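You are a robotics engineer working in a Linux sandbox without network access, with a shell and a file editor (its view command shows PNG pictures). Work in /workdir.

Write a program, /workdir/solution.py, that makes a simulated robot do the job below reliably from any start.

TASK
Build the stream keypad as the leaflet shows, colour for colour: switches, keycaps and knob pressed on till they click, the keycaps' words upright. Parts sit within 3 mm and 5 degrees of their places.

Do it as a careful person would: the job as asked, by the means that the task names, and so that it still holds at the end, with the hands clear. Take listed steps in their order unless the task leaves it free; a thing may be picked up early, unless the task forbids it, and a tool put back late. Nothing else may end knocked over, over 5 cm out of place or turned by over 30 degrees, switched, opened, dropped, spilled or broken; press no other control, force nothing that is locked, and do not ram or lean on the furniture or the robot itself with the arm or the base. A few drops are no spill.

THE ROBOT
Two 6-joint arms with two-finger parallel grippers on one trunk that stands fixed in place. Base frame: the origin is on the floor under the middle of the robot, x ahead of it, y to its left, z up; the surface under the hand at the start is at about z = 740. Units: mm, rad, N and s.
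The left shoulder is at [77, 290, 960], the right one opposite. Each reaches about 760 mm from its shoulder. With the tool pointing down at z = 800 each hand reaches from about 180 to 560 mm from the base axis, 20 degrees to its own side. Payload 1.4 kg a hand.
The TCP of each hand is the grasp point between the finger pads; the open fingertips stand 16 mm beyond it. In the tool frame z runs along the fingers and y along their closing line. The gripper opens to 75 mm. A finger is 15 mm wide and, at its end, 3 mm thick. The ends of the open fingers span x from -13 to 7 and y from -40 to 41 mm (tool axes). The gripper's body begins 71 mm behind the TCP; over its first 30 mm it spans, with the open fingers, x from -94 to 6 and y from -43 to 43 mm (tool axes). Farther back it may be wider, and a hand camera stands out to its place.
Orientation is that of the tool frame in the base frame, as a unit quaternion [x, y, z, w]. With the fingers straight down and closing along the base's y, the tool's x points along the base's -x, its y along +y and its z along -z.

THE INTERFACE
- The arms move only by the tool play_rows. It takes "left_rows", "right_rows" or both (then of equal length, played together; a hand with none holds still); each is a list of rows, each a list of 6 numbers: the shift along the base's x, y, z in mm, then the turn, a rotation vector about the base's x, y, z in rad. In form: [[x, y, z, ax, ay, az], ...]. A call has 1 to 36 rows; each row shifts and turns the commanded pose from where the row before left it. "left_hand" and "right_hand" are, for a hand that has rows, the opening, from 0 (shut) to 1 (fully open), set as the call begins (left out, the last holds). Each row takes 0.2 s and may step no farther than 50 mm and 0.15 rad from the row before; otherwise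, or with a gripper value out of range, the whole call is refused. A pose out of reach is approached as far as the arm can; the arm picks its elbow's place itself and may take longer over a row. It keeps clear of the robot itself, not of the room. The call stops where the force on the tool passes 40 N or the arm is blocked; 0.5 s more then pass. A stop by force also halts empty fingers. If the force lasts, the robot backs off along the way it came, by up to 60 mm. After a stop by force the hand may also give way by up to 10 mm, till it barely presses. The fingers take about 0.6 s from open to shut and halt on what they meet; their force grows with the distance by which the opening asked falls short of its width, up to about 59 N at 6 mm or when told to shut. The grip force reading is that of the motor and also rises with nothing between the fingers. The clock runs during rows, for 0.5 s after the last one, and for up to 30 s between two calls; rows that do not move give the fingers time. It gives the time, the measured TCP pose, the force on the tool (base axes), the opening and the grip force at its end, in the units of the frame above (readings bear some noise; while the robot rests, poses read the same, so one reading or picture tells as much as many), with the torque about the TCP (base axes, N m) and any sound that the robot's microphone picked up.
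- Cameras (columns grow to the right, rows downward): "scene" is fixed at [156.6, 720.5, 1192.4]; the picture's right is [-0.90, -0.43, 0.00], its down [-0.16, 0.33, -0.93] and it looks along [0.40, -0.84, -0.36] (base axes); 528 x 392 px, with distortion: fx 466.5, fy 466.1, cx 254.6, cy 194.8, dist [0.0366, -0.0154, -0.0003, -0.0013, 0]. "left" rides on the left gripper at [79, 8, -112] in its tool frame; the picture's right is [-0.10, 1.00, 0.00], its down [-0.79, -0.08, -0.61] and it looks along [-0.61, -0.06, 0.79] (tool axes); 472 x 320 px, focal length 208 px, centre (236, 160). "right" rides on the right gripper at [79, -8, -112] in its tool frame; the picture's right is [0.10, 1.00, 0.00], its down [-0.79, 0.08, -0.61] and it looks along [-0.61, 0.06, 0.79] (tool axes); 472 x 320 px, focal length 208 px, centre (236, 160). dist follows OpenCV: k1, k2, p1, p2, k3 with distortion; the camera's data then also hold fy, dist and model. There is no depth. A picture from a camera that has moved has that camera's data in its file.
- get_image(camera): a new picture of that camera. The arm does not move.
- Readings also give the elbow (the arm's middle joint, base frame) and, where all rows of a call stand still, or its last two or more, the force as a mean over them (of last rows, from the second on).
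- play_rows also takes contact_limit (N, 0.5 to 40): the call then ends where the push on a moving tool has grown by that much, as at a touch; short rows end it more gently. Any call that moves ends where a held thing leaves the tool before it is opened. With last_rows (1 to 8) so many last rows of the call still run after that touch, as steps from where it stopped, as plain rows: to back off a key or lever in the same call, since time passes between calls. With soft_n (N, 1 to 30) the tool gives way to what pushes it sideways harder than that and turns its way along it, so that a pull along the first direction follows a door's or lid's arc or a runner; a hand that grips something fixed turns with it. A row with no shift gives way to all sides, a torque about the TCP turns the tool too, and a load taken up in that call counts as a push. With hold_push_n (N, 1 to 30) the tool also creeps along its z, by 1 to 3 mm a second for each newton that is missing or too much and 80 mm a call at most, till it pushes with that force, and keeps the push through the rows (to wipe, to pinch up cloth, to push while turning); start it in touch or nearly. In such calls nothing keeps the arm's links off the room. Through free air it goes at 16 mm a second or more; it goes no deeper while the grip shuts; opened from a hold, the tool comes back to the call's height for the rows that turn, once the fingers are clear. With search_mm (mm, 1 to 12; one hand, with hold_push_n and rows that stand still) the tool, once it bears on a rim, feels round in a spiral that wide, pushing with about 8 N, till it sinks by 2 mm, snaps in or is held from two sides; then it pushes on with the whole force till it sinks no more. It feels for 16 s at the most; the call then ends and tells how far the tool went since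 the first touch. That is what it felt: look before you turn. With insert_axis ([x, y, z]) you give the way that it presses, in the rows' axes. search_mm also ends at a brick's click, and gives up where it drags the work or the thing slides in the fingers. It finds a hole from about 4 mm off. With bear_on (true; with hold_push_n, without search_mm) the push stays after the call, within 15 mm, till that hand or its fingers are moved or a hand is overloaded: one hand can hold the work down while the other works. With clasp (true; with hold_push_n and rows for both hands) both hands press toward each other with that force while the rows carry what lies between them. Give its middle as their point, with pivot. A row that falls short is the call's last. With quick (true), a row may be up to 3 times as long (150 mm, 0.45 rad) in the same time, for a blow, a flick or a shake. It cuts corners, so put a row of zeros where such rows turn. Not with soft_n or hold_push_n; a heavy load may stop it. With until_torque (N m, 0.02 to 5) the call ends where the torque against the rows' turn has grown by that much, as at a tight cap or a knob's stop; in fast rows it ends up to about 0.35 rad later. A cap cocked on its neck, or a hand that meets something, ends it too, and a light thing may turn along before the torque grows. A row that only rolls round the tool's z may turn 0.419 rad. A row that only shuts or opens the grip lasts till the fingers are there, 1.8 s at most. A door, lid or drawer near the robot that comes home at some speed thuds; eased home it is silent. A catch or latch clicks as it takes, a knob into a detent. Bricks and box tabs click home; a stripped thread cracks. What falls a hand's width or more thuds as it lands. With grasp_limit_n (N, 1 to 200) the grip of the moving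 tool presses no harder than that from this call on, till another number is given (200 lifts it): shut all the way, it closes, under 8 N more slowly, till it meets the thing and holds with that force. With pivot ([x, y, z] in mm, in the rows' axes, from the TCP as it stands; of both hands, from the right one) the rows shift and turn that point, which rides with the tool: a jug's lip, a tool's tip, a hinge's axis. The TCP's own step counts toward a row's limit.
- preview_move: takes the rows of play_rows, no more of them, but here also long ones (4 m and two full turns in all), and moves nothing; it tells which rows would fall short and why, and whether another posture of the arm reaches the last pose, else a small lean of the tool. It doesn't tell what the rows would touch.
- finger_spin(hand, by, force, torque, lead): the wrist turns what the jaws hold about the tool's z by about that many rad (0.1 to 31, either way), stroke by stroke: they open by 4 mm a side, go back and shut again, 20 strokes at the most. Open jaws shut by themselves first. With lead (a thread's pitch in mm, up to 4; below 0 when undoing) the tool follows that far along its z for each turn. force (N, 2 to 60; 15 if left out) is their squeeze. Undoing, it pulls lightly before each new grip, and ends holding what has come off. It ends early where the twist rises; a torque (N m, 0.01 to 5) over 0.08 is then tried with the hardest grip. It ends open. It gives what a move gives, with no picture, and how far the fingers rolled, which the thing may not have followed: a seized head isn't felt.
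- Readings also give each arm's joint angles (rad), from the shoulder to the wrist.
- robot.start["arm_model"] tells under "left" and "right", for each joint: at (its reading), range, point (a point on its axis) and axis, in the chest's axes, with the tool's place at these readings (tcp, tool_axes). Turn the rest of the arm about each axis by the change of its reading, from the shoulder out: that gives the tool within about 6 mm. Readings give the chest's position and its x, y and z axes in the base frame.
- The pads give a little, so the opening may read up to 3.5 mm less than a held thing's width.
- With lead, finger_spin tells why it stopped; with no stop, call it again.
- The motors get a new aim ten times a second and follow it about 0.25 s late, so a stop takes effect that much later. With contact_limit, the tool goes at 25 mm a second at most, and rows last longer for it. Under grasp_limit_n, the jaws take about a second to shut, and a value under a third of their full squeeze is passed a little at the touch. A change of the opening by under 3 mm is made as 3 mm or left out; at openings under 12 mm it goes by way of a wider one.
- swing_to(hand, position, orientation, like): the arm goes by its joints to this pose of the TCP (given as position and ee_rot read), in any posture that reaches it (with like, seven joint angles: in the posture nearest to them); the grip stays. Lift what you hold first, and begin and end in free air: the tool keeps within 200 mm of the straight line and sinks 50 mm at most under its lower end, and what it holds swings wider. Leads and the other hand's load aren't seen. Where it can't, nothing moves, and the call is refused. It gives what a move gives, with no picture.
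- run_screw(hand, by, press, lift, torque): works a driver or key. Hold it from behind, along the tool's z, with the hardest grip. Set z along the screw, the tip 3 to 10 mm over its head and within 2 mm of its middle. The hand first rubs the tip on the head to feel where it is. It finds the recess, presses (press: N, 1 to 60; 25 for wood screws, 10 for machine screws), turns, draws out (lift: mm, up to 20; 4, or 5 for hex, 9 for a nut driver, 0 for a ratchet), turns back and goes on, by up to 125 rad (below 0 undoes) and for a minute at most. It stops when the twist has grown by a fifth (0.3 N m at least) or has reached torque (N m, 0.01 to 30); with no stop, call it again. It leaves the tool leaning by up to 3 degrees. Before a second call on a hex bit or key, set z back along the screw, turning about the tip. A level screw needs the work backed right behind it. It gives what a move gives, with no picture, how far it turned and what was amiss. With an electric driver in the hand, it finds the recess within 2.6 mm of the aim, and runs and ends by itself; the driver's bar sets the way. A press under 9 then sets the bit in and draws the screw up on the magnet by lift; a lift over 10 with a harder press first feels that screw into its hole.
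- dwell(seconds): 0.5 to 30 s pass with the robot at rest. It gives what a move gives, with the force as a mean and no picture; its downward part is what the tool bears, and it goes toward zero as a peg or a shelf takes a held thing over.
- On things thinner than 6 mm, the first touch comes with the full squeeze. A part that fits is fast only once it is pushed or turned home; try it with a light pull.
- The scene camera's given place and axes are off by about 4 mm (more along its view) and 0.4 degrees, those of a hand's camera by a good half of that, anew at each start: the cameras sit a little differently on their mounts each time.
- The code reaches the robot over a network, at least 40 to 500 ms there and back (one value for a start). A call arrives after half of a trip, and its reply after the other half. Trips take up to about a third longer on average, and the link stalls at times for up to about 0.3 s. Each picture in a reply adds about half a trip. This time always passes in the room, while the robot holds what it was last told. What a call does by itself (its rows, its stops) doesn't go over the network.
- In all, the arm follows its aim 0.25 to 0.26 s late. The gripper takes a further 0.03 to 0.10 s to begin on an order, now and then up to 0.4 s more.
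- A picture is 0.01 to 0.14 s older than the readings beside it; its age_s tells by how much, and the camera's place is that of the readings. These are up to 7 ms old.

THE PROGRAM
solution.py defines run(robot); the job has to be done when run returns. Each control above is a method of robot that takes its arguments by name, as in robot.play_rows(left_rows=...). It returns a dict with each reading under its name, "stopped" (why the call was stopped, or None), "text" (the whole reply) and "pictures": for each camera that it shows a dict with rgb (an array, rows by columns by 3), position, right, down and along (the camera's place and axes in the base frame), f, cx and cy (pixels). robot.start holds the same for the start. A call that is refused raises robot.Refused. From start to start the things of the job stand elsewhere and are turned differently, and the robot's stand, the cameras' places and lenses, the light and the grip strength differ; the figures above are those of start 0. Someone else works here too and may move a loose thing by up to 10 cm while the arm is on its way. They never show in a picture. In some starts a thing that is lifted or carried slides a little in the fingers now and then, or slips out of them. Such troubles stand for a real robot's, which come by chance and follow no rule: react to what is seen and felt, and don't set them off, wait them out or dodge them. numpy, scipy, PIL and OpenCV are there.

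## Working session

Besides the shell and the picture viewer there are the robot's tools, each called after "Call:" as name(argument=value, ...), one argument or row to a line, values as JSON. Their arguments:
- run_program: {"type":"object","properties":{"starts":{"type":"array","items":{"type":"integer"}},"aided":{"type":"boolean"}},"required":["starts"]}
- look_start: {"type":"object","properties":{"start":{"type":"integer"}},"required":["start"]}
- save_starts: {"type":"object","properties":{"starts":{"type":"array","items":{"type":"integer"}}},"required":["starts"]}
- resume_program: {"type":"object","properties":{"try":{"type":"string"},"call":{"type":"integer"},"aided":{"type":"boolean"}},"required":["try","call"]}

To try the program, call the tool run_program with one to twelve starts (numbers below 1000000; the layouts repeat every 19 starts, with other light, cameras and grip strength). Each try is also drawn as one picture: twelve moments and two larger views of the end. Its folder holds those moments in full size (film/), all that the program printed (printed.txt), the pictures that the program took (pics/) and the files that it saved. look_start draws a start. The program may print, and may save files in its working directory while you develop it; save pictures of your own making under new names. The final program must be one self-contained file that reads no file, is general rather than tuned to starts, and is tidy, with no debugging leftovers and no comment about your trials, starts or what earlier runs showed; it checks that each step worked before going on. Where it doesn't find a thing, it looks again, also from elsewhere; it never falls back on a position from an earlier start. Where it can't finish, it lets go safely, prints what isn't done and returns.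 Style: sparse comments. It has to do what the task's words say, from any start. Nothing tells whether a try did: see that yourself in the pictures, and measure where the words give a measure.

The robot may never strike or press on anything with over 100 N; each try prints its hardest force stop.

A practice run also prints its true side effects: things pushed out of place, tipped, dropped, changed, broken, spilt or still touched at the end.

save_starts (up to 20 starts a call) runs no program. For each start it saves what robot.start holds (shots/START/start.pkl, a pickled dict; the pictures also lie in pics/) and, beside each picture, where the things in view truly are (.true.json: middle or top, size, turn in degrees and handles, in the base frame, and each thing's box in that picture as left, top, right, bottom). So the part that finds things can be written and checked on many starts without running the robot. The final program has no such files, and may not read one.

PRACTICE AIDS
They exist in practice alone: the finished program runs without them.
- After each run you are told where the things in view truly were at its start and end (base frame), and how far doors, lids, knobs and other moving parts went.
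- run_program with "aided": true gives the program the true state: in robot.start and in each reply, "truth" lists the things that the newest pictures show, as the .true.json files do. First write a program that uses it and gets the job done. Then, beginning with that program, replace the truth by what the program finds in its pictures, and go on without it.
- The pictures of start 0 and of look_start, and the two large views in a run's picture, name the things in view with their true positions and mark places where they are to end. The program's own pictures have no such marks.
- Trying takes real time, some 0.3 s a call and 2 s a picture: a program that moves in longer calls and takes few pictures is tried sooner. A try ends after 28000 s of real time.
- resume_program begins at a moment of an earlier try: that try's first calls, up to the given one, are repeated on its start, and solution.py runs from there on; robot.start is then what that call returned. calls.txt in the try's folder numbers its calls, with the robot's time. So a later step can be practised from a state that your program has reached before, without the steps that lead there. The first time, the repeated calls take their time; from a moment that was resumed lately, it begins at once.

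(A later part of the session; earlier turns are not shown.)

```bash
cd /workdir && cat src/job.py
```

```text
class Job:
    def __init__(self, robot):
        self.bench = Bench(robot)
        self.plan = Planner(self.bench)
        self.scout = Scout(self.bench, self.plan)
        self.offsets, self.unclicked, self.plate_near = {}, [], None

    def build(self):
        bench = self.bench
        self.scout.note(bench.calibrate())
        dbg_ckpt(self, "start")
        self.go_on()

    def go_on(self):
        bench = self.bench
        if not bench.seated:
            self.persist(self.bring_case_near, 4)
            dbg_ckpt(self, "near")
        if bench.seated or self.persist(self.seat_plate, 10):
            dbg_ckpt(self, "plate")
            for colour, solid, u in LEAFLET:
                ready = solid is not KEYCAP or any(SEATS[other] == u for other in bench.mounted)
                if ready and (colour, solid) not in bench.mounted:
                    self.persist(lambda: self.mount(colour, solid), 14)
                    dbg_ckpt(self, colour + solid.name)
        for arm in bench.arms:
            bench.park(arm)

    def persist(self, step, times):
        """Repeats a step till it reports that it is done."""
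        for _ in range(times):
            try:
                if step():
                    return True
            except (Trouble, self.bench.robot.Refused) as trouble:
                print("Trying again:", trouble)
                dbg("TROUBLE", trouble, traceback.format_exc().split("\n")[-6:-2:3])
                for arm in self.bench.arms:
                    self.let_go(arm)
        return False

    def let_go(self, arm):
        """Sets down what a hand still holds, opens the fingers and rises."""
        failures = Trouble, self.bench.robot.Refused
        with suppress(*failures):
            if arm.hold and arm.hold.part:
                arm.lift(25)
                return self.put_down(arm, arm.hold.part)
        with suppress(*failures):
            if arm.hold:
                p, R = arm.pose()
                points = arm.hold.points @ R.T + p
                arm.lift(-(points[:, 2] - self.bench.ground(points)).min(), contact_limit=8)
        arm.hold = None
        with suppress(*failures):
            if not arm.parked:
                arm.grip(min(arm.width + 6, 75))
                arm.lift(25)

    def come_down(self, arm, target, heights, seen, opening=None, alone=True):
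        """Travels over a pose and lands at falling heights, looking each time, till the arm lands where it aims."""
        p, R = target()
        self.bench.travel(arm, p + (heights[0] + 18) * UP, R, opening, alone)
        seen(self.bench.look(arm, (8, 5, 3, 2)))
        for i, height in enumerate(heights + heights[-1:] * 3):
            p, R = target()
            if not arm.land(p + height * UP, R):
                raise Trouble("the %s hand was stopped on its way down" % arm.name)
            seen(self.bench.look(arm))
            miss = arm.pose()[0] - target()[0] - height * UP
            dbg("  hover", height, miss, arm.force)
            if i + 1 >= len(heights) and np.abs(miss).max() < 0.9 + 0.3 * (i + 1 - len(heights)):
                break

    def sweep(self, goal):
        """The boxes that the case passes through on its way to a place."""
        places = np.linspace(self.bench.belief["case"], goal, 8)
        return [np.array([placed(UP * MAT, place) for place in places]),
                np.array([frame(place)[0] for place in places]), np.tile([110, 40, 30], (8, 1))]

    def in_the_way(self, goal):
        return [part for part in self.bench.loose if gap(part.points(), self.sweep(goal)) < 14]

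    def bring_case_near(self):
        """Draws the case to the board's front rim, where the arms reach it well enough to press the parts home."""
        bench = self.bench
        board, case = bench.belief["board"].copy(), bench.belief["case"].copy()
        turn = board[2] + np.pi * round((case[2] - board[2]) / np.pi)
        goals = [np.r_[placed([u, -106, 0], board)[:2], turn] for u in range(-140, 141, 20)]
        goal = min(goals, key=lambda goal: len(self.in_the_way(goal)) + abs(placed([ROW, 0, 0], goal)[1]) / 50
                   + abs(goal[1] - case[1]) / 150)
        dbg("case goal", goal, "from", case, [(p.colour, p.p) for p in self.in_the_way(goal)])
        if case[0] < goal[0] + 25:
            return True
        self.plan.reserved = [self.sweep(goal)]
        for _ in range(12):
            if not self.in_the_way(goal):
                self.scout.note([bench.overview(frame(goal)[1] + [30, 0, MAT])])
                if not self.in_the_way(goal):
                    break
            self.persist(lambda: self.set_aside(self.in_the_way(goal)[0]), 1)
        else:
            return False
        self.plan.reserved = []
        self.drag_case(goal)
        return bench.belief["case"][0] < goal[0] + 25

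    def set_aside(self, part):
        if self.scout.inspect(part):
            self.put_down(self.take(part, False)[0], part)

    def drag_case(self, goal):
        bench = self.bench
        holds = [self.plan.post_grip(arm, goal) for arm in bench.arms]
        for arm, hold in zip(bench.arms, holds):
            self.come_down(arm, lambda: hold.tool(*bench.on_case(0)), [18, 12], bench.check_case, 24, arm is bench.arms[0])
            arm.land(*hold.tool(*bench.on_case(0)))
            arm.grip(0)
            dbg("post", arm.width, arm.pose()[0] - hold.tool(*bench.on_case(0))[0], arm.force)
            if not 1 < arm.width < 8:
                raise Trouble("the %s hand missed its post on the case" % arm.name)
        before, case = [arm.pose()[0] for arm in bench.arms], bench.belief["case"].copy()
        steps = np.linspace(case, goal, 25)[1:]
        paths = [arm.line(*(hold.tool(placed(UP * (CASE_TOP + 1), place), frame(place)[0]) for place in steps))
                 for arm, hold in zip(bench.arms, holds)]
        reply = bench.robot.play_rows(**{arm.name + "_rows": arm.rows(arm.aims(path)) for arm, path in zip(bench.arms, paths)})
        for arm in bench.arms:
            arm.answer(reply)
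        shift = np.mean([arm.pose()[0] - p for arm, p in zip(bench.arms, before)], 0)
        dbg("dragged", shift, [(a.width, a.force, a.pose()[0] - h.tool(placed(UP * CASE_TOP, goal), frame(goal)[0])[0]) for a, h in zip(bench.arms, holds)])
        bench.belief.reset("case", np.r_[case[:2] + shift[:2], goal[2]], [6, 6, 0.05])
        bench.nudged(3)
        for arm in bench.arms:
            arm.grip(24)
            arm.lift(40)
        for arm in bench.arms:
            bench.check_case(bench.overview(bench.on_case(0)[0], arm))
            dbg("after drag", bench.belief["case"], bench.belief["board"], tr(bench, "keypad case"), tr(bench, "keypad work board"))

    def plate_gaps(self, p, R):
        """How far each end of the plate is from its seat, in the case's axes."""
        seat, axes = self.bench.on_case(ROW)
        return np.array([(p - seat + (facing(R) - facing(axes))[:, 0] * u) @ axes for u in (-78, 78)])

    def seat_plate(self):
        bench = self.bench
        if not bench.plate:
            bench.seek_plate(placed([0, 60, MAT], bench.belief["board"]) if self.plate_near is None else self.plate_near)
        if bench.plate[0][2] > CASE_TOP - 4 and self.plate_is_seated():
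            return True
        bench.plate, self.plate_near = (bench.plate[0], facing(bench.plate[1])), bench.plate[0]
        arm, hold, opening, middle = self.plan.plate_grip(*bench.plate)
        self.come_down(arm, lambda: hold.tool(*bench.plate), [12, 9], bench.track_plate, opening)
        arm.land(*hold.tool(*bench.plate))
        arm.grip(0)
        dbg("plate gripped", arm.width, arm.pose()[0] - hold.tool(*bench.plate)[0], arm.force, tr(bench, "switch plate"))
        if not opening - 16 < arm.width < opening - 8:
            raise Trouble("the fingers missed the plate")
        bench.track_plate(bench.look(arm))
        arm.hold, bench.plate = Hold(arm.pose(), *bench.plate, PLATE_BOX, arm.width), None
        try:
            arm.lift(14)
            self.plate_onto_pins(arm) if middle else self.plate_nearer(arm)
            pose, arm.hold = arm.hold.thing(*arm.pose()), None
        finally:
            self.plate_near = np.r_[arm.pose()[0][:2], MAT]
        arm.grip(opening)
        arm.lift(30)
        bench.nudged()
        if middle:
            bench.plate = pose
            return self.plate_is_seated()
        bench.seek_plate(pose[0])
        return False

    def plate_is_seated(self):
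        bench = self.bench
        bench.askew = True
        bench.track_plate(bench.overview(bench.on_case(ROW)[0]))
        gaps = self.plate_gaps(*bench.plate)
        dbg("plate gaps", gaps.ravel(), tr(bench, "switch plate"), tr(bench, "keypad case"))
        if np.abs(gaps).max() < 2.8:
            bench.plate, bench.seated = None, True
        return bench.seated

    def watch_plate(self, view):
        arm, hidden = view.arm, cv2.dilate(view.fingers, None, iterations=3)
        share, p, R = fit_plate(view, *arm.hold.thing(view.p, view.R), [1, 1, 1, 0.05, 0.05, 0.05], hidden)
        if share > 0.3:
            arm.hold = Hold((view.p, view.R), p, R, PLATE_BOX, arm.hold.width)
        dbg("  held plate", arm.hold.p, "%.2f" % share, "gaps", self.plate_gaps(p, R).ravel(), tr(self.bench, "switch plate"))

    def plate_nearer(self, arm):
        """Lays the plate, held by its end, on the mat behind the case."""
        bench = self.bench
        self.watch_plate(bench.look(arm))
        p, R = arm.pose()
        centre, blocks = arm.hold.thing(p, R)[0], bench.blocks()
        shifts = [np.array([bench.on_case(0)[0][0] + 80 - centre[0], arm.side * y, 0]) for y in (40, 20, 0, -20, -40, 60)]
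        points = (np.mgrid[-1:1.1:0.1, -1:1.1:1, 0:1].reshape(3, -1).T * PLATE) @ arm.hold.thing(p, R)[1].T + [*centre[:2], MAT + 2]
        shift = max(shifts, key=lambda shift: min(gap(points + shift, blocks), 12))
        arm.follow(arm.line((p + shift, R), step=8))
        self.watch_plate(bench.look(arm))
        arm.lift(MAT - arm.hold.thing(*arm.pose())[0][2], 3)
        dbg("laid", arm.force, arm.pose()[0], tr(bench, "switch plate"))

    def plate_onto_pins(self, arm):
        bench = self.bench

        def over(height=0.0):
            p, R = bench.on_case(ROW, 0, height)
            return arm.hold.tool(p, facing(R))

        for _ in range(5):
            self.come_down(arm, over, [16, 12, 11], self.watch_plate)
            arm.land(*over(1), learn=0)
            rest = arm.aim
            arm.push(4, rest)
            self.watch_plate(bench.look(arm))
            if np.abs(self.plate_gaps(*arm.hold.thing(*arm.pose()))).max() < 3.5:
                return
            arm.push(0, rest, stay=0)
            arm.lift(14)

    def mount(self, colour, solid):
        part = self.scout.find(colour, solid)
        arm, direct = self.take(part, True)
        try:
            legible = solid is not KEYCAP or part.word[0] > part.word[1:].max() + 0.7
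            if direct and legible and self.fit_on(arm, part):
                return True
            if arm.hold:
                self.put_down(arm, part)
        finally:
            self.scout.last[colour] = arm.pose()[0]
        return False

    def take(self, part, direct):
        bench, solid = self.bench, part.solid
        arm, hold, opening, direct = self.plan.taking(part, direct)
        part.tries += 1
        self.come_down(arm, lambda: hold.tool(part.p, part.R), [24, 18], lambda view: self.scout.track(part, view), opening)
        p, R = hold.tool(part.p, part.R)
        arm.land(p, R, rise=20)
        dbg("  at part", arm.pose()[0] - p, arm.force)
        if np.linalg.norm(arm.pose()[0] - p) > 3.5 + 0.5 * part.tries:
            raise Trouble("the fingers did not get round the %s" % part)
        arm.grip(0)
        dbg("  gripped", arm.width, arm.force)
        if not solid.width - 2.5 < arm.width < solid.width + 1.6:
            raise Trouble("the fingers missed the %s" % part)
        view = bench.look(arm)
        self.scout.track(part, view, hold)
        arm.hold = Hold((view.p, view.R), part.p, part.R, solid.points, arm.width, part)
        dbg("  hold", arm.hold.p, "planned", hold.p, "turn", rotvec(arm.hold.R @ hold.R.T) / DEG, view.tally)
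        self.scout.lose(part)
        arm.lift(25, 4)
        return arm, direct

    def put_down(self, arm, part):
        bench = self.bench
        for _ in range(4):
            pose = self.plan.resting(arm, part, arm.hold)[1]
            if pose is None:
                raise Trouble("there is no place for the %s" % part)
            p, R = pose
            dbg("put", p, "tool z", R[:, 2], "part z", (R @ arm.hold.R)[:, 2])
            bench.travel(arm, p + 30 * UP, R)
            self.scout.note([bench.look(arm, (8, 5, 3, 2))], part)
            if gap(arm.hold.points @ R.T + p + 3 * UP, bench.blocks()) > 5:
                break
        arm.land(p + 8 * UP, R)
        arm.land(p - UP, R, learn=0)
        part.p, part.R = arm.hold.thing(*arm.pose())
        dbg("  put at", arm.pose()[0] - p, arm.force)
        bench.loose.append(part)
        arm.hold, part.tries = None, part.tries - 1
        arm.grip(2 * part.solid.half + 8)
        arm.lift(25)

    def fit_on(self, arm, part):
        """Feels for the seat with light touches, and presses the part home once it has gone in."""
        bench, solid, u = self.bench, part.solid, SEATS[part.colour, part.solid]
        turn = self.plan.fitting(arm, part, arm.hold)[1]
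        if turn is None:
            return False
        found = self.offsets.setdefault((arm.name, solid), [np.zeros(2)])
        aim = np.mean(found, 0)
        grid = np.moveaxis(np.mgrid[-6:6.1:0.25, -6:6.1:0.25], 0, -1)
        odds = (1 + (((grid - aim) / (0.7, 1.3)) ** 2).sum(-1) / 4) ** -3

        def over(offset, height):
            p, R = bench.on_case(u + offset[0], offset[1], height)
            return arm.hold.tool(p, R @ rot(UP * turn))

        def where():
            p, R = bench.on_case(u)
            return (arm.hold.thing(*arm.pose())[0] - p) @ R

        self.come_down(arm, lambda: over(aim, solid.entry), [12, 6], bench.check_case)
        drift, arm.heard = np.zeros(2), ""
        for _ in range(8):
            arm.land(*over(aim - drift, solid.entry - 2), learn=0)
            dbg("  landed", where(), arm.force)
            rest = arm.aim
            arm.push(6, rest)
            bench.nudged(0.3)
            view = bench.look(arm)
            at = where()
            dbg("  touch", aim, at, arm.force, arm.width, view.tally, mine(bench, part), arm.heard)
            if arm.clicked() or at[2] < solid.entry - (0.8 if solid is KEYCAP else 2):
                rest = arm.aims([arm.q, arm.joints(*over(at, max(at[2] - 2, solid.seat + 1)))])[-1]
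                self.press(arm, rest, (7, 13, 19))
                dbg("  pressed", where(), mine(bench, part))
                if arm.clicked() or min(at[2], where()[2]) < solid.entry - 3:
                    found.append(at[:2])
                    return self.finish(arm, part)
            drift += 0.5 * (at[:2] - aim)
            odds *= 1 - 0.9 / (1 + np.exp((np.abs(grid - at[:2]).max(-1) - 1.2) / 0.25))
            aim = grid.reshape(-1, 2)[cv2.blur(odds, (9, 9)).argmax()]
            arm.push(0, rest, stay=0)
            arm.lift(10)
            if arm.adrift:
                break
        part.tries += 1
        return False

    def press(self, arm, rest, forces):
        """Pushes harder step by step till something clicks, and eases off."""
        for force in forces:
            if not arm.clicked() and not arm.adrift:
                arm.push(force, rest)
                dbg("  press", force, arm.force, arm.width, arm.heard)
        if not arm.adrift:
            arm.push(2, rest)

    def finish(self, arm, part):
        """Lets go of a part in its seat, and pushes it home with the fingertips if it has not clicked yet."""
        bench, solid, clicked = self.bench, part.solid, arm.clicked()
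        arm.hold = None
        arm.grip(arm.width + 5)
        arm.lift(25)
        bench.nudged()
        bench.mounted.append((part.colour, solid))
        self.unclicked.append((part.colour, solid))
        bench.look(arm)
        if clicked or self.persist(lambda: self.thumb(part.colour, solid), 3):
            self.unclicked.pop()
        dbg("NO CLICK" if (part.colour, solid) in self.unclicked else "MOUNTED", part, arm.heard, mine(bench, part))
        return True

    def thumb(self, colour, solid):
        bench = self.bench
        top = SEATS[colour, solid], 0, solid.seat + (12.3 if solid is SWITCH else solid.height) + 1
        arm, p, R = self.plan.pressing(bench.on_case(*top)[0])
        hold = Hold((p, R), *bench.on_case(*top), np.zeros((1, 3)))
        self.come_down(arm, lambda: hold.tool(*bench.on_case(*top)), [12, 7], bench.check_case, 6.5)
        arm.heard = ""
        arm.land(*hold.tool(*bench.on_case(*top)), learn=0)
        self.press(arm, arm.aim, (8, 14, 20, 25, 29, 33))
        arm.lift(25)
        bench.nudged()
        return arm.clicked()
```

```bash
cd /workdir && cat src/plan.py src/dev.py
```

```text
class Planner:
    """Chooses arms, grips and resting places by their clearance and by how easily the arms reach them."""
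    LEANS = np.array([-30, -20, -10, 0, 9, 17, 25, 33, 41, 49]) * DEG
    VARIANTS = sorted((0.12 * abs(shift) + 0.25 * rise + 0.15 * (10 - spare), shift, rise, spare)
                      for shift in (0, -2, 2, -4, 4, -6) for rise in (0, 1.5, 3) for spare in (10, 7, 5))

    def __init__(self, bench):
        self.bench, self.reserved, self.chance = bench, [], np.random.default_rng(0)

    def crowding(self, p, R, opening, blocks, wanted=4.0):
        points = gripper_points(round(opening)) @ R.T + p
        low = (points[:, 2] - self.bench.ground(points)).min()
        return 0.15 * max(wanted - gap(points, blocks), 0) ** 2 + 3 * max(1.7 - low, 0) ** 2

    def holds(self, part):
        """The ways to take a part, each with its cost, its opening and the tool's slant against the part's axis."""
        solid, blocks = part.solid, self.bench.blocks(part)
        for turn in range(solid.sides):
            own = part.R @ rot(UP * turn * 2 * np.pi / solid.sides)
            across = own[:, 1]
            down = unit(across * across[2] - UP)
            for lean in self.LEANS if abs(across[2]) < 0.6 else ():
                R = np.c_[np.cross(across, down), across, down] @ rot([0, -lean, 0])
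                slant, best = np.arctan2(R[:, 2] @ own[:, 0], -R[:, 2] @ own[:, 2]), (9, None, None)
                for cost, shift, rise, spare in self.VARIANTS:
                    if cost >= best[0]:
                        break
                    tip = [np.clip(4.5 * slant, -2, 2) + shift, 0, solid.low + 5.9 * np.sin(min(abs(slant), 0.5)) + rise]
                    p, opening = part.p + own @ tip - R[:, 2] * TIP, 2 * solid.half + spare
                    cost += self.crowding(p, R, opening, blocks) + 2 * across[2] ** 2
                    best = min(best, (cost, p, opening), key=lambda option: option[0])
                if best[1] is not None:
                    yield best[0], Hold((best[1], R), part.p, part.R, solid.points), best[2], slant

    def fitting(self, arm, part, hold):
        """The cost of mounting a part straight from this hold, and the part's turn on the case."""
        solid, best = part.solid, (np.inf, None)
        seat, axes = self.bench.on_case(SEATS[part.colour, solid], 0, solid.seat)
        for turn in np.arange(1 if solid is KEYCAP else solid.sides) * 2 * np.pi / solid.sides:
            p, R = hold.tool(seat, axes @ rot(UP * turn))
            if R[1, 1] > 0.7 and R[2, 2] < -0.75 and R[0, 2] > -0.1:
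                cost = arm.effort(p, R) + max(arm.radius(seat) - 470, 0) / 90 + abs(R[0, 2] - 0.3)
                best = min(best, (cost, turn), key=lambda option: option[0])
        return best

    def spots(self, part, fitter):
        """Free places to put a part down, with their costs."""
        blocks, out = self.bench.blocks(part), []
        for x, y in product(range(280, 600, 20), range(-320, 321, 20)):
            spot = np.array([x, y, 0.0])
            spot[2] = self.bench.ground(spot)
            room = min(gap(spot[None] + 3 * UP, group) for group in [blocks] + self.reserved)
            if room > 28:
                out.append((abs(fitter.radius(spot) - 390) / 120 + max(335 - x, 0) / 20 + max(45 - room, 0) / 20
                            + np.linalg.norm(spot - part.p) / 400, spot))
        return sorted(out, key=lambda option: option[0])[:90]

    def resting(self, arm, part, hold):
        """The cost and the tool's pose for putting a held part down so that it can best be taken again."""
        seat, axes = self.bench.on_case(SEATS[part.colour, part.solid])
        fitter, tries = min(self.bench.arms, key=lambda other: other.radius(seat)), []
        for lean, (price, spot) in product(self.LEANS, self.spots(part, fitter)):
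            own = tool_axes(0, lean) @ hold.R
            tilt = np.arccos(np.clip(own[2, 2], -1, 1))
            if tilt < 35 * DEG:
                price, ahead = price + tilt / 0.4, heading(own[:, 1] * np.sign(axes[0, 1]))
            elif abs(tilt - 90 * DEG) < 20 * DEG:
                price, ahead = price + 5 + abs(own[2, 2]) * 2, heading(-own[:, 2])
            else:
                continue
            for turn in np.arange(-105, 106, 15) * DEG if arm.radius(spot) < 500 + 250 * lean else ():
                yaw = arm.bearing(spot) + turn
                off = abs(wrap(yaw + ahead - fitter.bearing(spot))) * (part.solid is KEYCAP or tilt > 1)
                tries.append((price + 0.15 * abs(turn) + 0.3 * off + 2 * max(off - 0.7, 0), spot, yaw, lean))
        blocks, best = self.bench.blocks(part), (np.inf, None)
        for cost, spot, yaw, lean in sorted(tries, key=lambda option: option[0])[:500]:
            if cost > best[0] - 0.3:
                break
            R = tool_axes(yaw, lean)
            points = hold.points @ R.T
            p = spot - [*points.mean(0)[:2], points[:, 2].min()]
            cost += self.crowding(p, R, 2 * part.solid.half + 8, blocks)
            if cost < best[0]:
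                best = min(best, (cost + arm.effort(p, R), (p, R)), key=lambda option: option[0])
        return best

    def taking(self, part, direct):
        """The arm, hold and opening for a part, and whether it can go straight onto the case from there."""
        straight, by_rest = [], []
        for cost, hold, opening, slant in self.holds(part):
            left = max(slant - 45 * DEG, -25 * DEG - slant, 0)
            backward = part.solid is KEYCAP and hold.R[0, 1] * self.bench.on_case(0)[1][0, 1] > 0.5
            for arm in self.bench.arms:
                total = cost + arm.effort(*hold.tool(part.p, part.R)) + min(part.tries, 4) * self.chance.uniform(0, 0.5)
                if total < np.inf:
                    fitting = self.fitting(arm, part, hold)[0] if direct else np.inf
                    straight.append((total + fitting, arm, hold, opening, True))
                    hint = min(left / 0.4, 5) + backward + 0.5 * abs(np.clip(slant, -0.5, 0.8) - 0.3)
                    by_rest.append((total + hint, total, arm, hold, opening))
        options = [option for option in straight if option[0] < np.inf]
        if min((option[0] for option in options), default=np.inf) > 2.5:
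            for _, total, arm, hold, opening in sorted(by_rest, key=lambda option: option[0])[:6]:
                options.append((total + 2.5 + self.resting(arm, part, hold)[0], arm, hold, opening, False))
        best = min(options, key=lambda option: option[0], default=[np.inf])
        if best[0] == np.inf:
            raise Trouble("no grip reaches the %s %s" % (part.colour, part.solid.name))
        dbg("plan", part.colour, part.solid.name, "cost %.1f" % best[0], best[1].name, "direct" if best[4] else "via rest", "opening", best[3], "hold", best[2].p, "tool z", best[2].tool(part.p, part.R)[1][:, 2], "yaw %.0f" % (heading(best[2].tool(part.p, part.R)[1][:, 1]) / DEG - 90))
        return best[1:]

    def pressing(self, top):
        """The arm and pose for pushing down on a point with the fingertips."""
        options = []
        for arm, turn, lean in product(self.bench.arms, (0, -np.pi / 2, np.pi / 2), np.arange(0, 36, 5) * DEG):
            R = tool_axes(wrap(2 * self.bench.belief["case"][2] + np.pi) / 2 + turn, lean)
            p = top - R @ [min(30 * lean, 5.9), 0, TIP]
            cost = arm.effort(p, R) + arm.radius(top) / 100 + 2 * lean + 0.3 * abs(turn) + 0.3 * arm.parked
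            options.append((cost + self.chance.uniform(0, 0.2), arm, p, R))
        return min(options, key=lambda option: option[0])[1:]

    def post_grip(self, arm, goal):
        """How an arm best takes the shaft or a pin on its side of the case, to draw the case to the goal."""
        bench, options = self.bench, []
        centre, axes = bench.on_case(0)
        blocks = bench.blocks("case")
        for u, lean, turn in product((*PINS, SHAFT), np.arange(15, 53, 3) * DEG, (0, -0.2)):
            post = bench.on_case(u, 0, 4 if u == SHAFT else 2.3)[0]
            if (post - centre)[1] * arm.side > 0:
                yaw = arm.bearing(post) * (1 + turn)
                R = tool_axes(yaw, lean)
                p = post - rot(UP * yaw) @ [np.clip(4 * (0.8 - lean), 0, 2), 0, 0] - R @ [5.9, 0, TIP]
                hold = Hold((p, R), centre, axes, box(0, 0, 1, 1, 0, 1))
                ends = (p, R), hold.tool(frame(goal)[1] + CASE_TOP * UP, frame(goal)[0])
                options.append((sum(arm.effort(*end) + self.crowding(*end, 24, blocks) for end in ends)
                                + lean - 0.3 * (u == SHAFT), hold))
        cost, hold = min(options, key=lambda option: option[0])
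        dbg("post grip", arm.name, "cost %.1f" % cost, hold.tool(centre, axes)[0], "lean %.0f" % (np.arccos(-hold.R[2, 2]) / DEG))
        if cost == np.inf:
            raise Trouble("the %s arm does not reach the case" % arm.name)
        return hold

    def plate_grip(self, p, axes):
        """The arm, hold and opening for the plate at this pose, and whether that is its middle web."""
        bench, options = self.bench, []
        seat, seat_axes = bench.on_case(ROW)
        seat_axes = facing(seat_axes)
        blocks, depth = bench.blocks("plate"), 4.3
        for arm, u, lean in product(bench.arms, (0, -76.5, 76.5), np.arange(26, 54, 3) * DEG):
            R = axes @ tool_axes(np.pi / 2, lean)
            corner = p + axes @ [u, depth * (np.tan(lean) - 1 / np.tan(lean)) / 2, PLATE[2] - depth]
            tool = corner - R @ [5.9, 0, TIP], R
            hold = Hold(tool, p, axes, PLATE_BOX)
            cost = arm.effort(*tool) + lean + 8 * max(lean - 44 * DEG, 0) + 0.15 * max(-gap(gripper_points(30) @ R.T + tool[0] + 3 * UP, blocks), 0) ** 2
            cost += 3 if u else arm.effort(*hold.tool(seat, seat_axes)) + 20 * max(lean - 38 * DEG, 0)
            options.append((cost, arm, hold, 31 if u else 21, u == 0))
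        best = min(options, key=lambda option: option[0])
        dbg("plate grip", best[1].name, "cost %.1f" % best[0], best[4], "lean %.0f" % (np.arccos(-best[2].R[2, 2]) / DEG))
        if best[0] == np.inf:
            raise Trouble("no arm reaches the plate")
        return best[1:]

    def viewpoint(self, point, views):
        """The arm and pose from which to see a point from close by, and from another side than in these views."""
        blocks, options = self.bench.blocks(), []
        for arm, turn, lean in product(self.bench.arms, np.arange(-80, 81, 20) * DEG, np.array((0, 10, 20, 30, 40, 49)) * DEG):
            R = tool_axes(arm.bearing(point) + turn, lean)
            sight, points = R @ [-0.21, 0, 0.978], gripper_points(60) @ R.T
            eye = R @ arm.mount_at
            distance = (eye[2] - points[:, 2].min() + 18) / -sight[2]
            while gap(points + point - sight * distance - eye, blocks) < 12 or stand_gap(point - sight * distance - eye, R) < 10:
                distance += 5
            cost = distance / -sight[2] / 40 + 1.5 * abs(lean - 0.35) + 0.2 * abs(turn) + 0.5 * arm.parked
            cost += max(-arm.side * point[1], 0) / 100
            cost += sum(3 * max(0.55 - np.linalg.norm(sight - unit(point - view.at)), 0) for view in views)
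            options.append((cost, arm, point - sight * distance - eye, R))
        best = (np.inf,)
        for cost, arm, p, R in sorted(options, key=lambda option: option[0]):
            if cost < best[0]:
                best = min(best, (cost + arm.effort(p, R), arm, p, R), key=lambda option: option[0])
        if best[0] == np.inf:
            raise Trouble("no camera gets near %s" % np.round(point))
        return best[1:]

import pickle, time, builtins, copy, traceback
np.set_printoptions(precision=1, suppress=True, linewidth=200)
_out = open("out.txt", "w")
SPY = None
def dbg(*a):
    builtins.print(SPY.n if SPY else "", *a, file=_out, flush=True)
NAMES = {"keypad switch": SWITCH, "stream keycap": KEYCAP, "volume knob": KNOB}
ORDER = [(k[0], k[1].name) for i in range(6) for k in (LEAFLET[i], LEAFLET[6 + i])] + [("teal", "knob")]
def things_of(tr):
    return (tr["things"] if isinstance(tr, dict) else tr) or []
class Spy:
    def __init__(s, robot):
        s.r, s.start, s.Refused, s.log, s.truth, s.n, s.known, s.metas, s.shift = robot, robot.start, robot.Refused, [], [], 0, {}, [], None
        s.see(robot.start.get("truth"))
    def see(s, truth):
        if not truth: return
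        s.truth = things_of(truth); small = [t for t in s.truth if t["name"] in NAMES]
        if len(small) == 13: s.known.update(zip(ORDER, small)); return
        if not s.known or not small: return
        # ordered matching by kind and distance
        n, m = len(small), 13; C = np.full((n + 1, m + 1), 1e9); C[0] = 0
        d = lambda i, j: 1e6 if NAMES[small[i]["name"]].name != ORDER[j][1] else np.sqrt(np.linalg.norm(np.subtract(small[i]["centre"], s.known[ORDER[j]]["centre"])))
        for i in range(n):
            for j in range(m): C[i + 1, j + 1] = min(C[i + 1, j], C[i, j] + d(i, j))
        j = m
        for i in range(n, 0, -1):
            while C[i, j] == C[i, j - 1]: j -= 1
            s.known[ORDER[j - 1]] = small[i - 1]; j -= 1
    def __getattr__(s, name):
        if name.startswith("__"): raise AttributeError(name)
        def call(**kw):
            res = getattr(s.r, name)(**kw); s.n += 1
            s.see(res.get("truth"))
            s.log.append((name, kw, {k: v for k, v in res.items() if k not in ("truth", "pictures")}))
            return res
        return call
def truth(tr, name):
    return [x for x in things_of(tr) if x["name"] == name]
def tr(B, name):
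    return [(t["centre"], t["yaw"], t["tilt"]) for t in truth(B.robot.truth, name)]
def mine(B, part):
    t = B.robot.known.get((part.colour, part.solid.name)); c = truth(B.robot.truth, "keypad case")
    if not t or not c: return ""
    c = c[0]; d = (np.array(t["centre"]) - c["centre"]) @ rot(UP * c["yaw"] * DEG)
    return "TRUE du %.0f dv %.0f h %.0f yaw %.0f tilt %.0f" % (d[0] - SEATS[part.colour, part.solid], d[1], t["foot_top_z"][0] - 769, wrap((t["yaw"] - c["yaw"]) * DEG) / DEG, t["tilt"])
def dbg_note(B, view):
    if not hasattr(view, "meta"):
        view.meta = dict(n=view.n); B.robot.metas.append(view.meta)
    view.meta.update(arm=view.arm.name, at=view.at, axes=view.axes, f=view.f, c=view.c, p=view.p, R=view.R, width=view.width, tally=view.tally, truth=view.truth, known=view.known,
                     hold=view.arm.hold and (view.arm.hold.p, view.arm.hold.R, view.arm.hold.points), plate=(B.plate, B.seated), mounted=[(c, s.name) for c, s in B.mounted],
                     places={k: B.belief[k].copy() for k in ("board", "case") if k in B.belief.slot}, loose=[(p.colour, p.solid.name, p.p, p.R, p.known) for p in B.loose])
def dbg_true(B, colour, solid, p, R):
    t = B.robot.known.get((colour, solid.name))
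    if not t: return ""
    if B.robot.shift is None: anchor(B)
    c, yaw = to_mine(B, t); e = p + R @ solid.middle - c; dy = (heading(R[:, 0]) - yaw) / DEG; dy = (dy + 180) % 360 - 180 if solid is KEYCAP else (dy + 45) % 90 - 45
    return "| ERR %s dyaw %.0f tilt %.0f/%.0f" % (e[:2], dy, np.arccos(np.clip(R[2, 2], -1, 1)) / DEG, t["tilt"])
def dbg_fit(B, part, views, best, rivals):
    views[-1].meta["inspect"] = (part.colour, best.solid.name); views[-1].meta["fit"] = (part.colour, best.solid.name, *best.poses[-1])
    dbg("  seen", part.colour, best.solid.name, views[-1].arm.name, best.poses[-1][0], "areas", np.round(best.areas), "margin %.0f" % (best.merit - max(rivals, default=0)), best.word if best.solid is KEYCAP else "", dbg_true(B, part.colour, best.solid, *best.poses[-1]))
def dbg_track(B, part, view, fit, hold):
    view.meta["fit"] = (part.colour, part.solid.name, fit.p, fit.R); view.meta["held"] = hold is not None
    dbg("  track", fit.p - part.p, "%.1f" % (rotvec(fit.R @ part.R.T)[2] / DEG), "area %.0f" % fit.area, fit.word if part.solid is KEYCAP else "", list(view.tally.values()), dbg_true(B, part.colour, part.solid, fit.p, fit.R))
_look = Arm.look
def look2(self):
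    v = _look(self); v.n, v.truth, v.known = SPY.n, SPY.truth, dict(SPY.known); return v
Arm.look = look2
class _P(pickle.Pickler):
    def persistent_id(s, o):
        if isinstance(o, Spy): return ("robot",)
        if isinstance(o, Solid): return ("cls", o.name.upper())
        if isinstance(o, type) and globals().get(o.__name__) is o and o.__module__ == Spy.__module__: return ("cls", o.__name__)
class _U(pickle.Unpickler):
    def persistent_load(s, k): return s.robot if k[0] == "robot" else globals()[k[1]]
def dbg_ckpt(J, tag):
    r = J.bench.robot
    for a in J.bench.arms: a.reply = {k: v for k, v in a.reply.items() if k not in ("pictures", "truth")}
    _P(open("ck_%s.pkl" % tag, "wb")).dump(dict(J=J, n=r.n, truth=r.truth, shift=r.shift, known=r.known)); dbg("CKPT", tag, r.n, "cpu %.0f" % time.process_time())
def resume(robot, path):
    u = _U(open("/workdir/runs/" + path, "rb")); u.robot = robot; d = u.load()
    robot.n, robot.truth, robot.shift, robot.known = d["n"], d["truth"], d["shift"], d["known"]
    return d["J"]
def to_mine(B, t):
    c, yaw = B.robot.shift; p = B.belief["board"]; d = p[2] - yaw
    return rot([0, 0, d]) @ (np.array(t["centre"]) - [c[0], c[1], 0]) + [p[0], p[1], 0], np.radians(t["yaw"]) + d
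def anchor(B):
    t = (truth(B.robot.start["truth"], "keypad work board") or truth(B.robot.truth, "keypad work board"))[0]; B.robot.shift = (t["centre"], np.radians(t["yaw"]))
def run(robot):
    global SPY
    SPY = Spy(robot)
    try:
        main(SPY)
    except BaseException:
        dbg(traceback.format_exc())
    finally:
        pickle.dump(dict(log=SPY.log, metas=SPY.metas), open("log.pkl", "wb"))
```

```bash
cd /workdir && cat src/scout.py
```

```text
TURNS = np.diag([0, 0, 0, 0.2, 0.2, 0.2])[3:]


class Scout:
    """Finds the small parts by their colours, and their kinds and poses by fitting their solids."""
    CELL = 3.0
    GRID = np.moveaxis(np.mgrid[170:800:CELL, -480:480:CELL, 0:1], 0, -1)[:, :, 0]

    def __init__(self, bench, plan):
        self.bench, self.plan, self.empty, self.last, self.anyhow = bench, plan, [], {}, False

    def solids(self, colour):
        return [solid for other, solid in SEATS if other == colour and (colour, solid) not in self.bench.mounted]

    def distances(self, point):
        return np.linalg.norm((self.GRID - point)[..., :2], axis=-1)

    def evidence(self, view, colour, grid):
        """How much each point of a grid looks like a part of this colour, and how well the view shows it."""
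        bench, b = self.bench, self.bench.belief
        hulls = bench.hulls(loose=False)
        if colour in ("white", "green"):
            hulls += bench.case_hull()
        if colour in ("white", "yellow", "orange"):
            hulls += bench.plate_hull() + bench.rim_hulls()
        points = grid + UP * (bench.ground(grid) + 8)[..., None]
        pixels = view.pixel(points)
        known = (sample(view.gripper, pixels) == 0) & (pixels > 0).all(-1) & (pixels < view.size - 1).all(-1)
        known &= ((points - view.at) @ view.axes[:, 2] > 30) & (grid[..., 0] < b["board"][0] + 190)
        free = sample(cover(view, hulls, 2), pixels) == 0
        if colour == "white":
            light = np.log(sample(view.image.min(2), pixels) + 8)
            ground = cv2.morphologyEx(light, cv2.MORPH_OPEN, np.ones((11, 11)))
            vivid = sample(np.ptp(view.image, axis=2) / (view.image.max(2) + 8), pixels) * free > 0.38
            score = np.clip((light - ground - 0.12) / 0.2, 0, 1) * (cv2.dilate(np.uint8(vivid), np.ones((7, 7))) == 0)
        else:
            score = sample(tinted(view.image, colour).astype(np.float32), pixels)
            free &= cv2.dilate(np.uint8(cv2.blur(score * free, (25, 25)) > 0.42), np.ones((25, 25))) == 0
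        score, known = (score * known * free).astype(np.float32), known.astype(np.float32)
        inner = cv2.blur(score, (5, 5))
        outer = (cv2.blur(score, (17, 17)) * 17 ** 2 - cv2.blur(score, (11, 11)) * 11 ** 2) / (17 ** 2 - 11 ** 2)
        near = np.minimum(220 / np.linalg.norm(points - view.at, axis=-1), 1.2) ** 3
        return inner - 2 * outer, cv2.blur(known, (5, 5)) ** 3 * near

    def survey(self, views, colour, grid):
        scores, weights = np.array([self.evidence(view, colour, grid) for view in views]).swapaxes(0, 1)
        return (scores * weights).sum(0) / (weights.sum(0) + 0.05), weights.sum(0)

    def note(self, views, skip=None):
        """Brings the list of loose parts up to date with these pictures, and gives how well they show the bench."""
        bench, seen = self.bench, 0
        for colour in filter(self.solids, ("white", *HUES)):
            score, seen = self.survey(views, colour, self.GRID)
            for part in [part for part in bench.loose if part.colour == colour]:
                near = self.distances(part.middle()) < 14
                if part is not skip and colour != "white" and near.any() and seen[near].min() > 0.5:
                    peak = np.where(near, score, -1).argmax()
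                    part.p[:2] += (self.GRID.reshape(-1, 3)[peak] - part.middle())[:2] * (not part.known)
                    if score.flat[peak] < 0.05:
                        self.lose(part)
                        continue
                score[self.distances(part.middle()) < 24] = 0
            for other, point in self.empty:
                score[self.distances(point) < 18 * (other == colour)] = 0
            while True:
                held = [arm.hold.part for arm in bench.arms if arm.hold and arm.hold.part]
                missing = len(self.solids(colour)) > sum(part.colour == colour for part in bench.loose + held)
                if score.max() < (0.15 if missing else 1 if colour == "white" else 0.45):
                    break
                spot = self.GRID.reshape(-1, 3)[score.argmax()]
                bench.loose.append(Part(colour, spot + UP * bench.ground(spot)))
                dbg("  noted", colour, spot, "%.2f" % score.max())
                score[self.distances(spot) < 24] = 0
        return seen

    def lose(self, part):
        dbg("  lost", part.colour, part.p)
        self.last[part.colour] = part.p
        if part in self.bench.loose:
            self.bench.loose.remove(part)

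    def find(self, colour, solid):
        """A loose part with its pose. Where it is missing, looks first round its last place and then all over."""
        bench, seen = self.bench, 0
        for _ in range(16):
            parts = [part for part in bench.loose if part.colour == colour and (part.solid is solid or not part.known)]
            for part in sorted(parts, key=lambda part: not part.known):
                if self.inspect(part) and part.solid is solid:
                    return part
            reach = np.minimum(*(self.distances(arm.kin.point[0]) for arm in bench.arms))
            odds = 0.03 + np.exp(-(self.distances(self.last.get(colour, np.array([400, 0, 0]))) / 120) ** 2)
            odds *= np.exp(-3 * seen) * (reach < 640) * (self.GRID[..., 0] > 220)
            point = self.GRID.reshape(-1, 3)[np.where(reach < 600, cv2.blur(odds, (40, 40)), 0).argmax()]
            dbg("  search", colour, point)
            seen = seen + self.note([bench.overview(point + UP * MAT)])
        self.empty, self.anyhow = [], self.anyhow or colour == "white"
        for part in bench.loose:
            part.known &= part.colour != colour
        raise Trouble("the %s %s is not to be seen" % (colour, solid.name))

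    def inspect(self, part):
        """Looks at a part from close by till its kind and pose are clear, and tells whether it is there at all."""
        bench, views = self.bench, []
        while len(views) < 5:
            arm, p, R = self.plan.viewpoint(part.middle(), views)
            bench.travel(arm, p, R, 60)
            views.append(bench.look(arm, (8, 5, 3, 2)))
            best, *others = self.identify(part, views, self.solids(part.colour))
            rivals = [fit.merit for fit in others if fit.solid is not best.solid or fit.R[:, 2] @ best.R[:, 2] < 0.9]
            legible = best.solid is not KEYCAP or best.R[2, 2] < 0.97 or best.word[0] - best.word[1:].max() > 0.9
            dbg_fit(bench, part, views, best, rivals)
            blank = part.colour == "white" and len(views) > 2 and best.word[0] < 1.5 and not self.anyhow
            if best.areas[-1] < -60 or (len(views) > 1 and best.area < 0) or blank:
                self.empty.append((part.colour, part.middle()))
                self.lose(part)
                self.note(views[-1:])
                return False
            part.solid, (part.p, part.R), part.word = best.solid, best.poses[-1], best.word
            if len(views) > 1 and legible and best.merit > max(rivals, default=-np.inf) + 25:
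                break
        part.known = True
        self.note(views, part)
        return True

    def track(self, part, view, hold=None):
        """Corrects a part's pose by one picture; fingers that have shut on it have turned and centred it."""
        middle, R, ways = part.middle(), part.R, TURNS[2:] / 2
        if hold:
            p, held = hold.thing(view.p, view.R)
            across = unit(view.R[:, 1] * [1, 1, 0])
            middle = middle + across * ((p + held @ part.solid.middle - middle) @ across)
            R, ways = rot(UP * rotvec(held @ R.T)[2]) @ R, [np.r_[2 * np.cross(across, UP), 0, 0, 0], np.r_[0, 0, 0, 0.01 * UP]]
        patch = Patch(view, part.colour, middle, view.fingers, 18)
        fit = Fit([patch], part.solid, middle, R, part.points()[:, 2].min(), ways, 0.3 if hold else 4).refine(5)
        if not hold:
            moved = Fit([patch], part.solid, middle, R, fit.floor, ways).align(10).refine(5)
            fit = max(fit, moved, key=lambda fit: fit.merit)
        dbg_track(self.bench, part, view, fit, hold)
        if fit.area < -30:
            self.lose(part)
            raise Trouble("the %s is no longer where it was" % part)
        part.p, part.R, part.word = fit.p, fit.R, part.word + fit.word

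    def locate(self, part, views, reach):
        """The likeliest middle of a part within this reach of where it was."""
        n = int(reach / self.CELL) + 12
        around = part.middle() * [1, 1, 0] + np.moveaxis(np.mgrid[-n:n + 1, -n:n + 1, 0:1], 0, -1)[:, :, 0] * self.CELL
        far = np.linalg.norm(around - around[n, n], axis=-1)
        score = cv2.GaussianBlur(self.survey(views, part.colour, around)[0], (0, 0), 1) - 0.3 * (far / reach) ** 2
        spot = around.reshape(-1, 3)[score.argmax()]
        return spot + UP * (self.bench.ground(spot) + 8)

    def by_word(self, patches, spot, floor):
        """The fit of an upright keycap that its word alone suggests."""
        p, tried = np.r_[spot[:2], floor], []
        for yaw in np.arange(0, 90, 7.5) * DEG:
            read = [read_word(patch.view, patch.colour, p, rot(UP * yaw), 36) for patch in patches]
            tried += [(sum(scores[k] for scores, _ in read), yaw + k * np.pi / 2, [(s[k], d[k]) for s, d in read]) for k in range(4)]
        _, yaw, found = max(tried, key=lambda t: t[0])
        fit = Fit(patches, KEYCAP, spot, rot(UP * yaw), floor, TURNS[2:]).align(8)
        for i, (score, shift) in enumerate(found):
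            fit.first[i] = spot + shift if score > 0.5 else fit.first[i]
        return fit

    def identify(self, part, views, solids):
        """The fits of these solids to the part, in all the ways it may lie, with the best first."""
        spot, fits = self.locate(part, views, 25), []
        floor = spot[2] - 8
        patches = [Patch(view, part.colour, spot, view.fingers, 18) for view in views]
        for solid in solids:
            tried = []
            for tilt in (*solid.rests, 0.55, 1.1, 2.5):
                for turn in np.arange(0, 2 * np.pi / (solid.sides if tilt in (0, np.pi) else 1), np.pi / (6 if tilt else 12)):
                    fit = Fit(patches, solid, spot, rot(UP * turn) @ rot([tilt, 0, 0]), floor, TURNS[2 * (tilt in solid.rests):])
                    fit.doubt = 0 if tilt == 0 else 10 + 5 * (tilt not in solid.rests) + 20 * (tilt > 2)
                    tried.append(fit.align(8))
            tried.sort(key=lambda fit: fit.doubt - fit.area)
            chosen = []
            for fit in tried:
                if not any(other.axes[:, 2] @ fit.axes[:, 2] > 0.9 for other in chosen) and (len(chosen) < 4 or fit.doubt == 0):
                    chosen.append(fit)
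            if solid is KEYCAP:
                chosen.append(self.by_word(patches, spot, floor))
            fits += [fit.turn_to_word().refine(3).turn_to_word().refine(3) for fit in chosen]
        return sorted(fits, key=lambda fit: -fit.merit)
```

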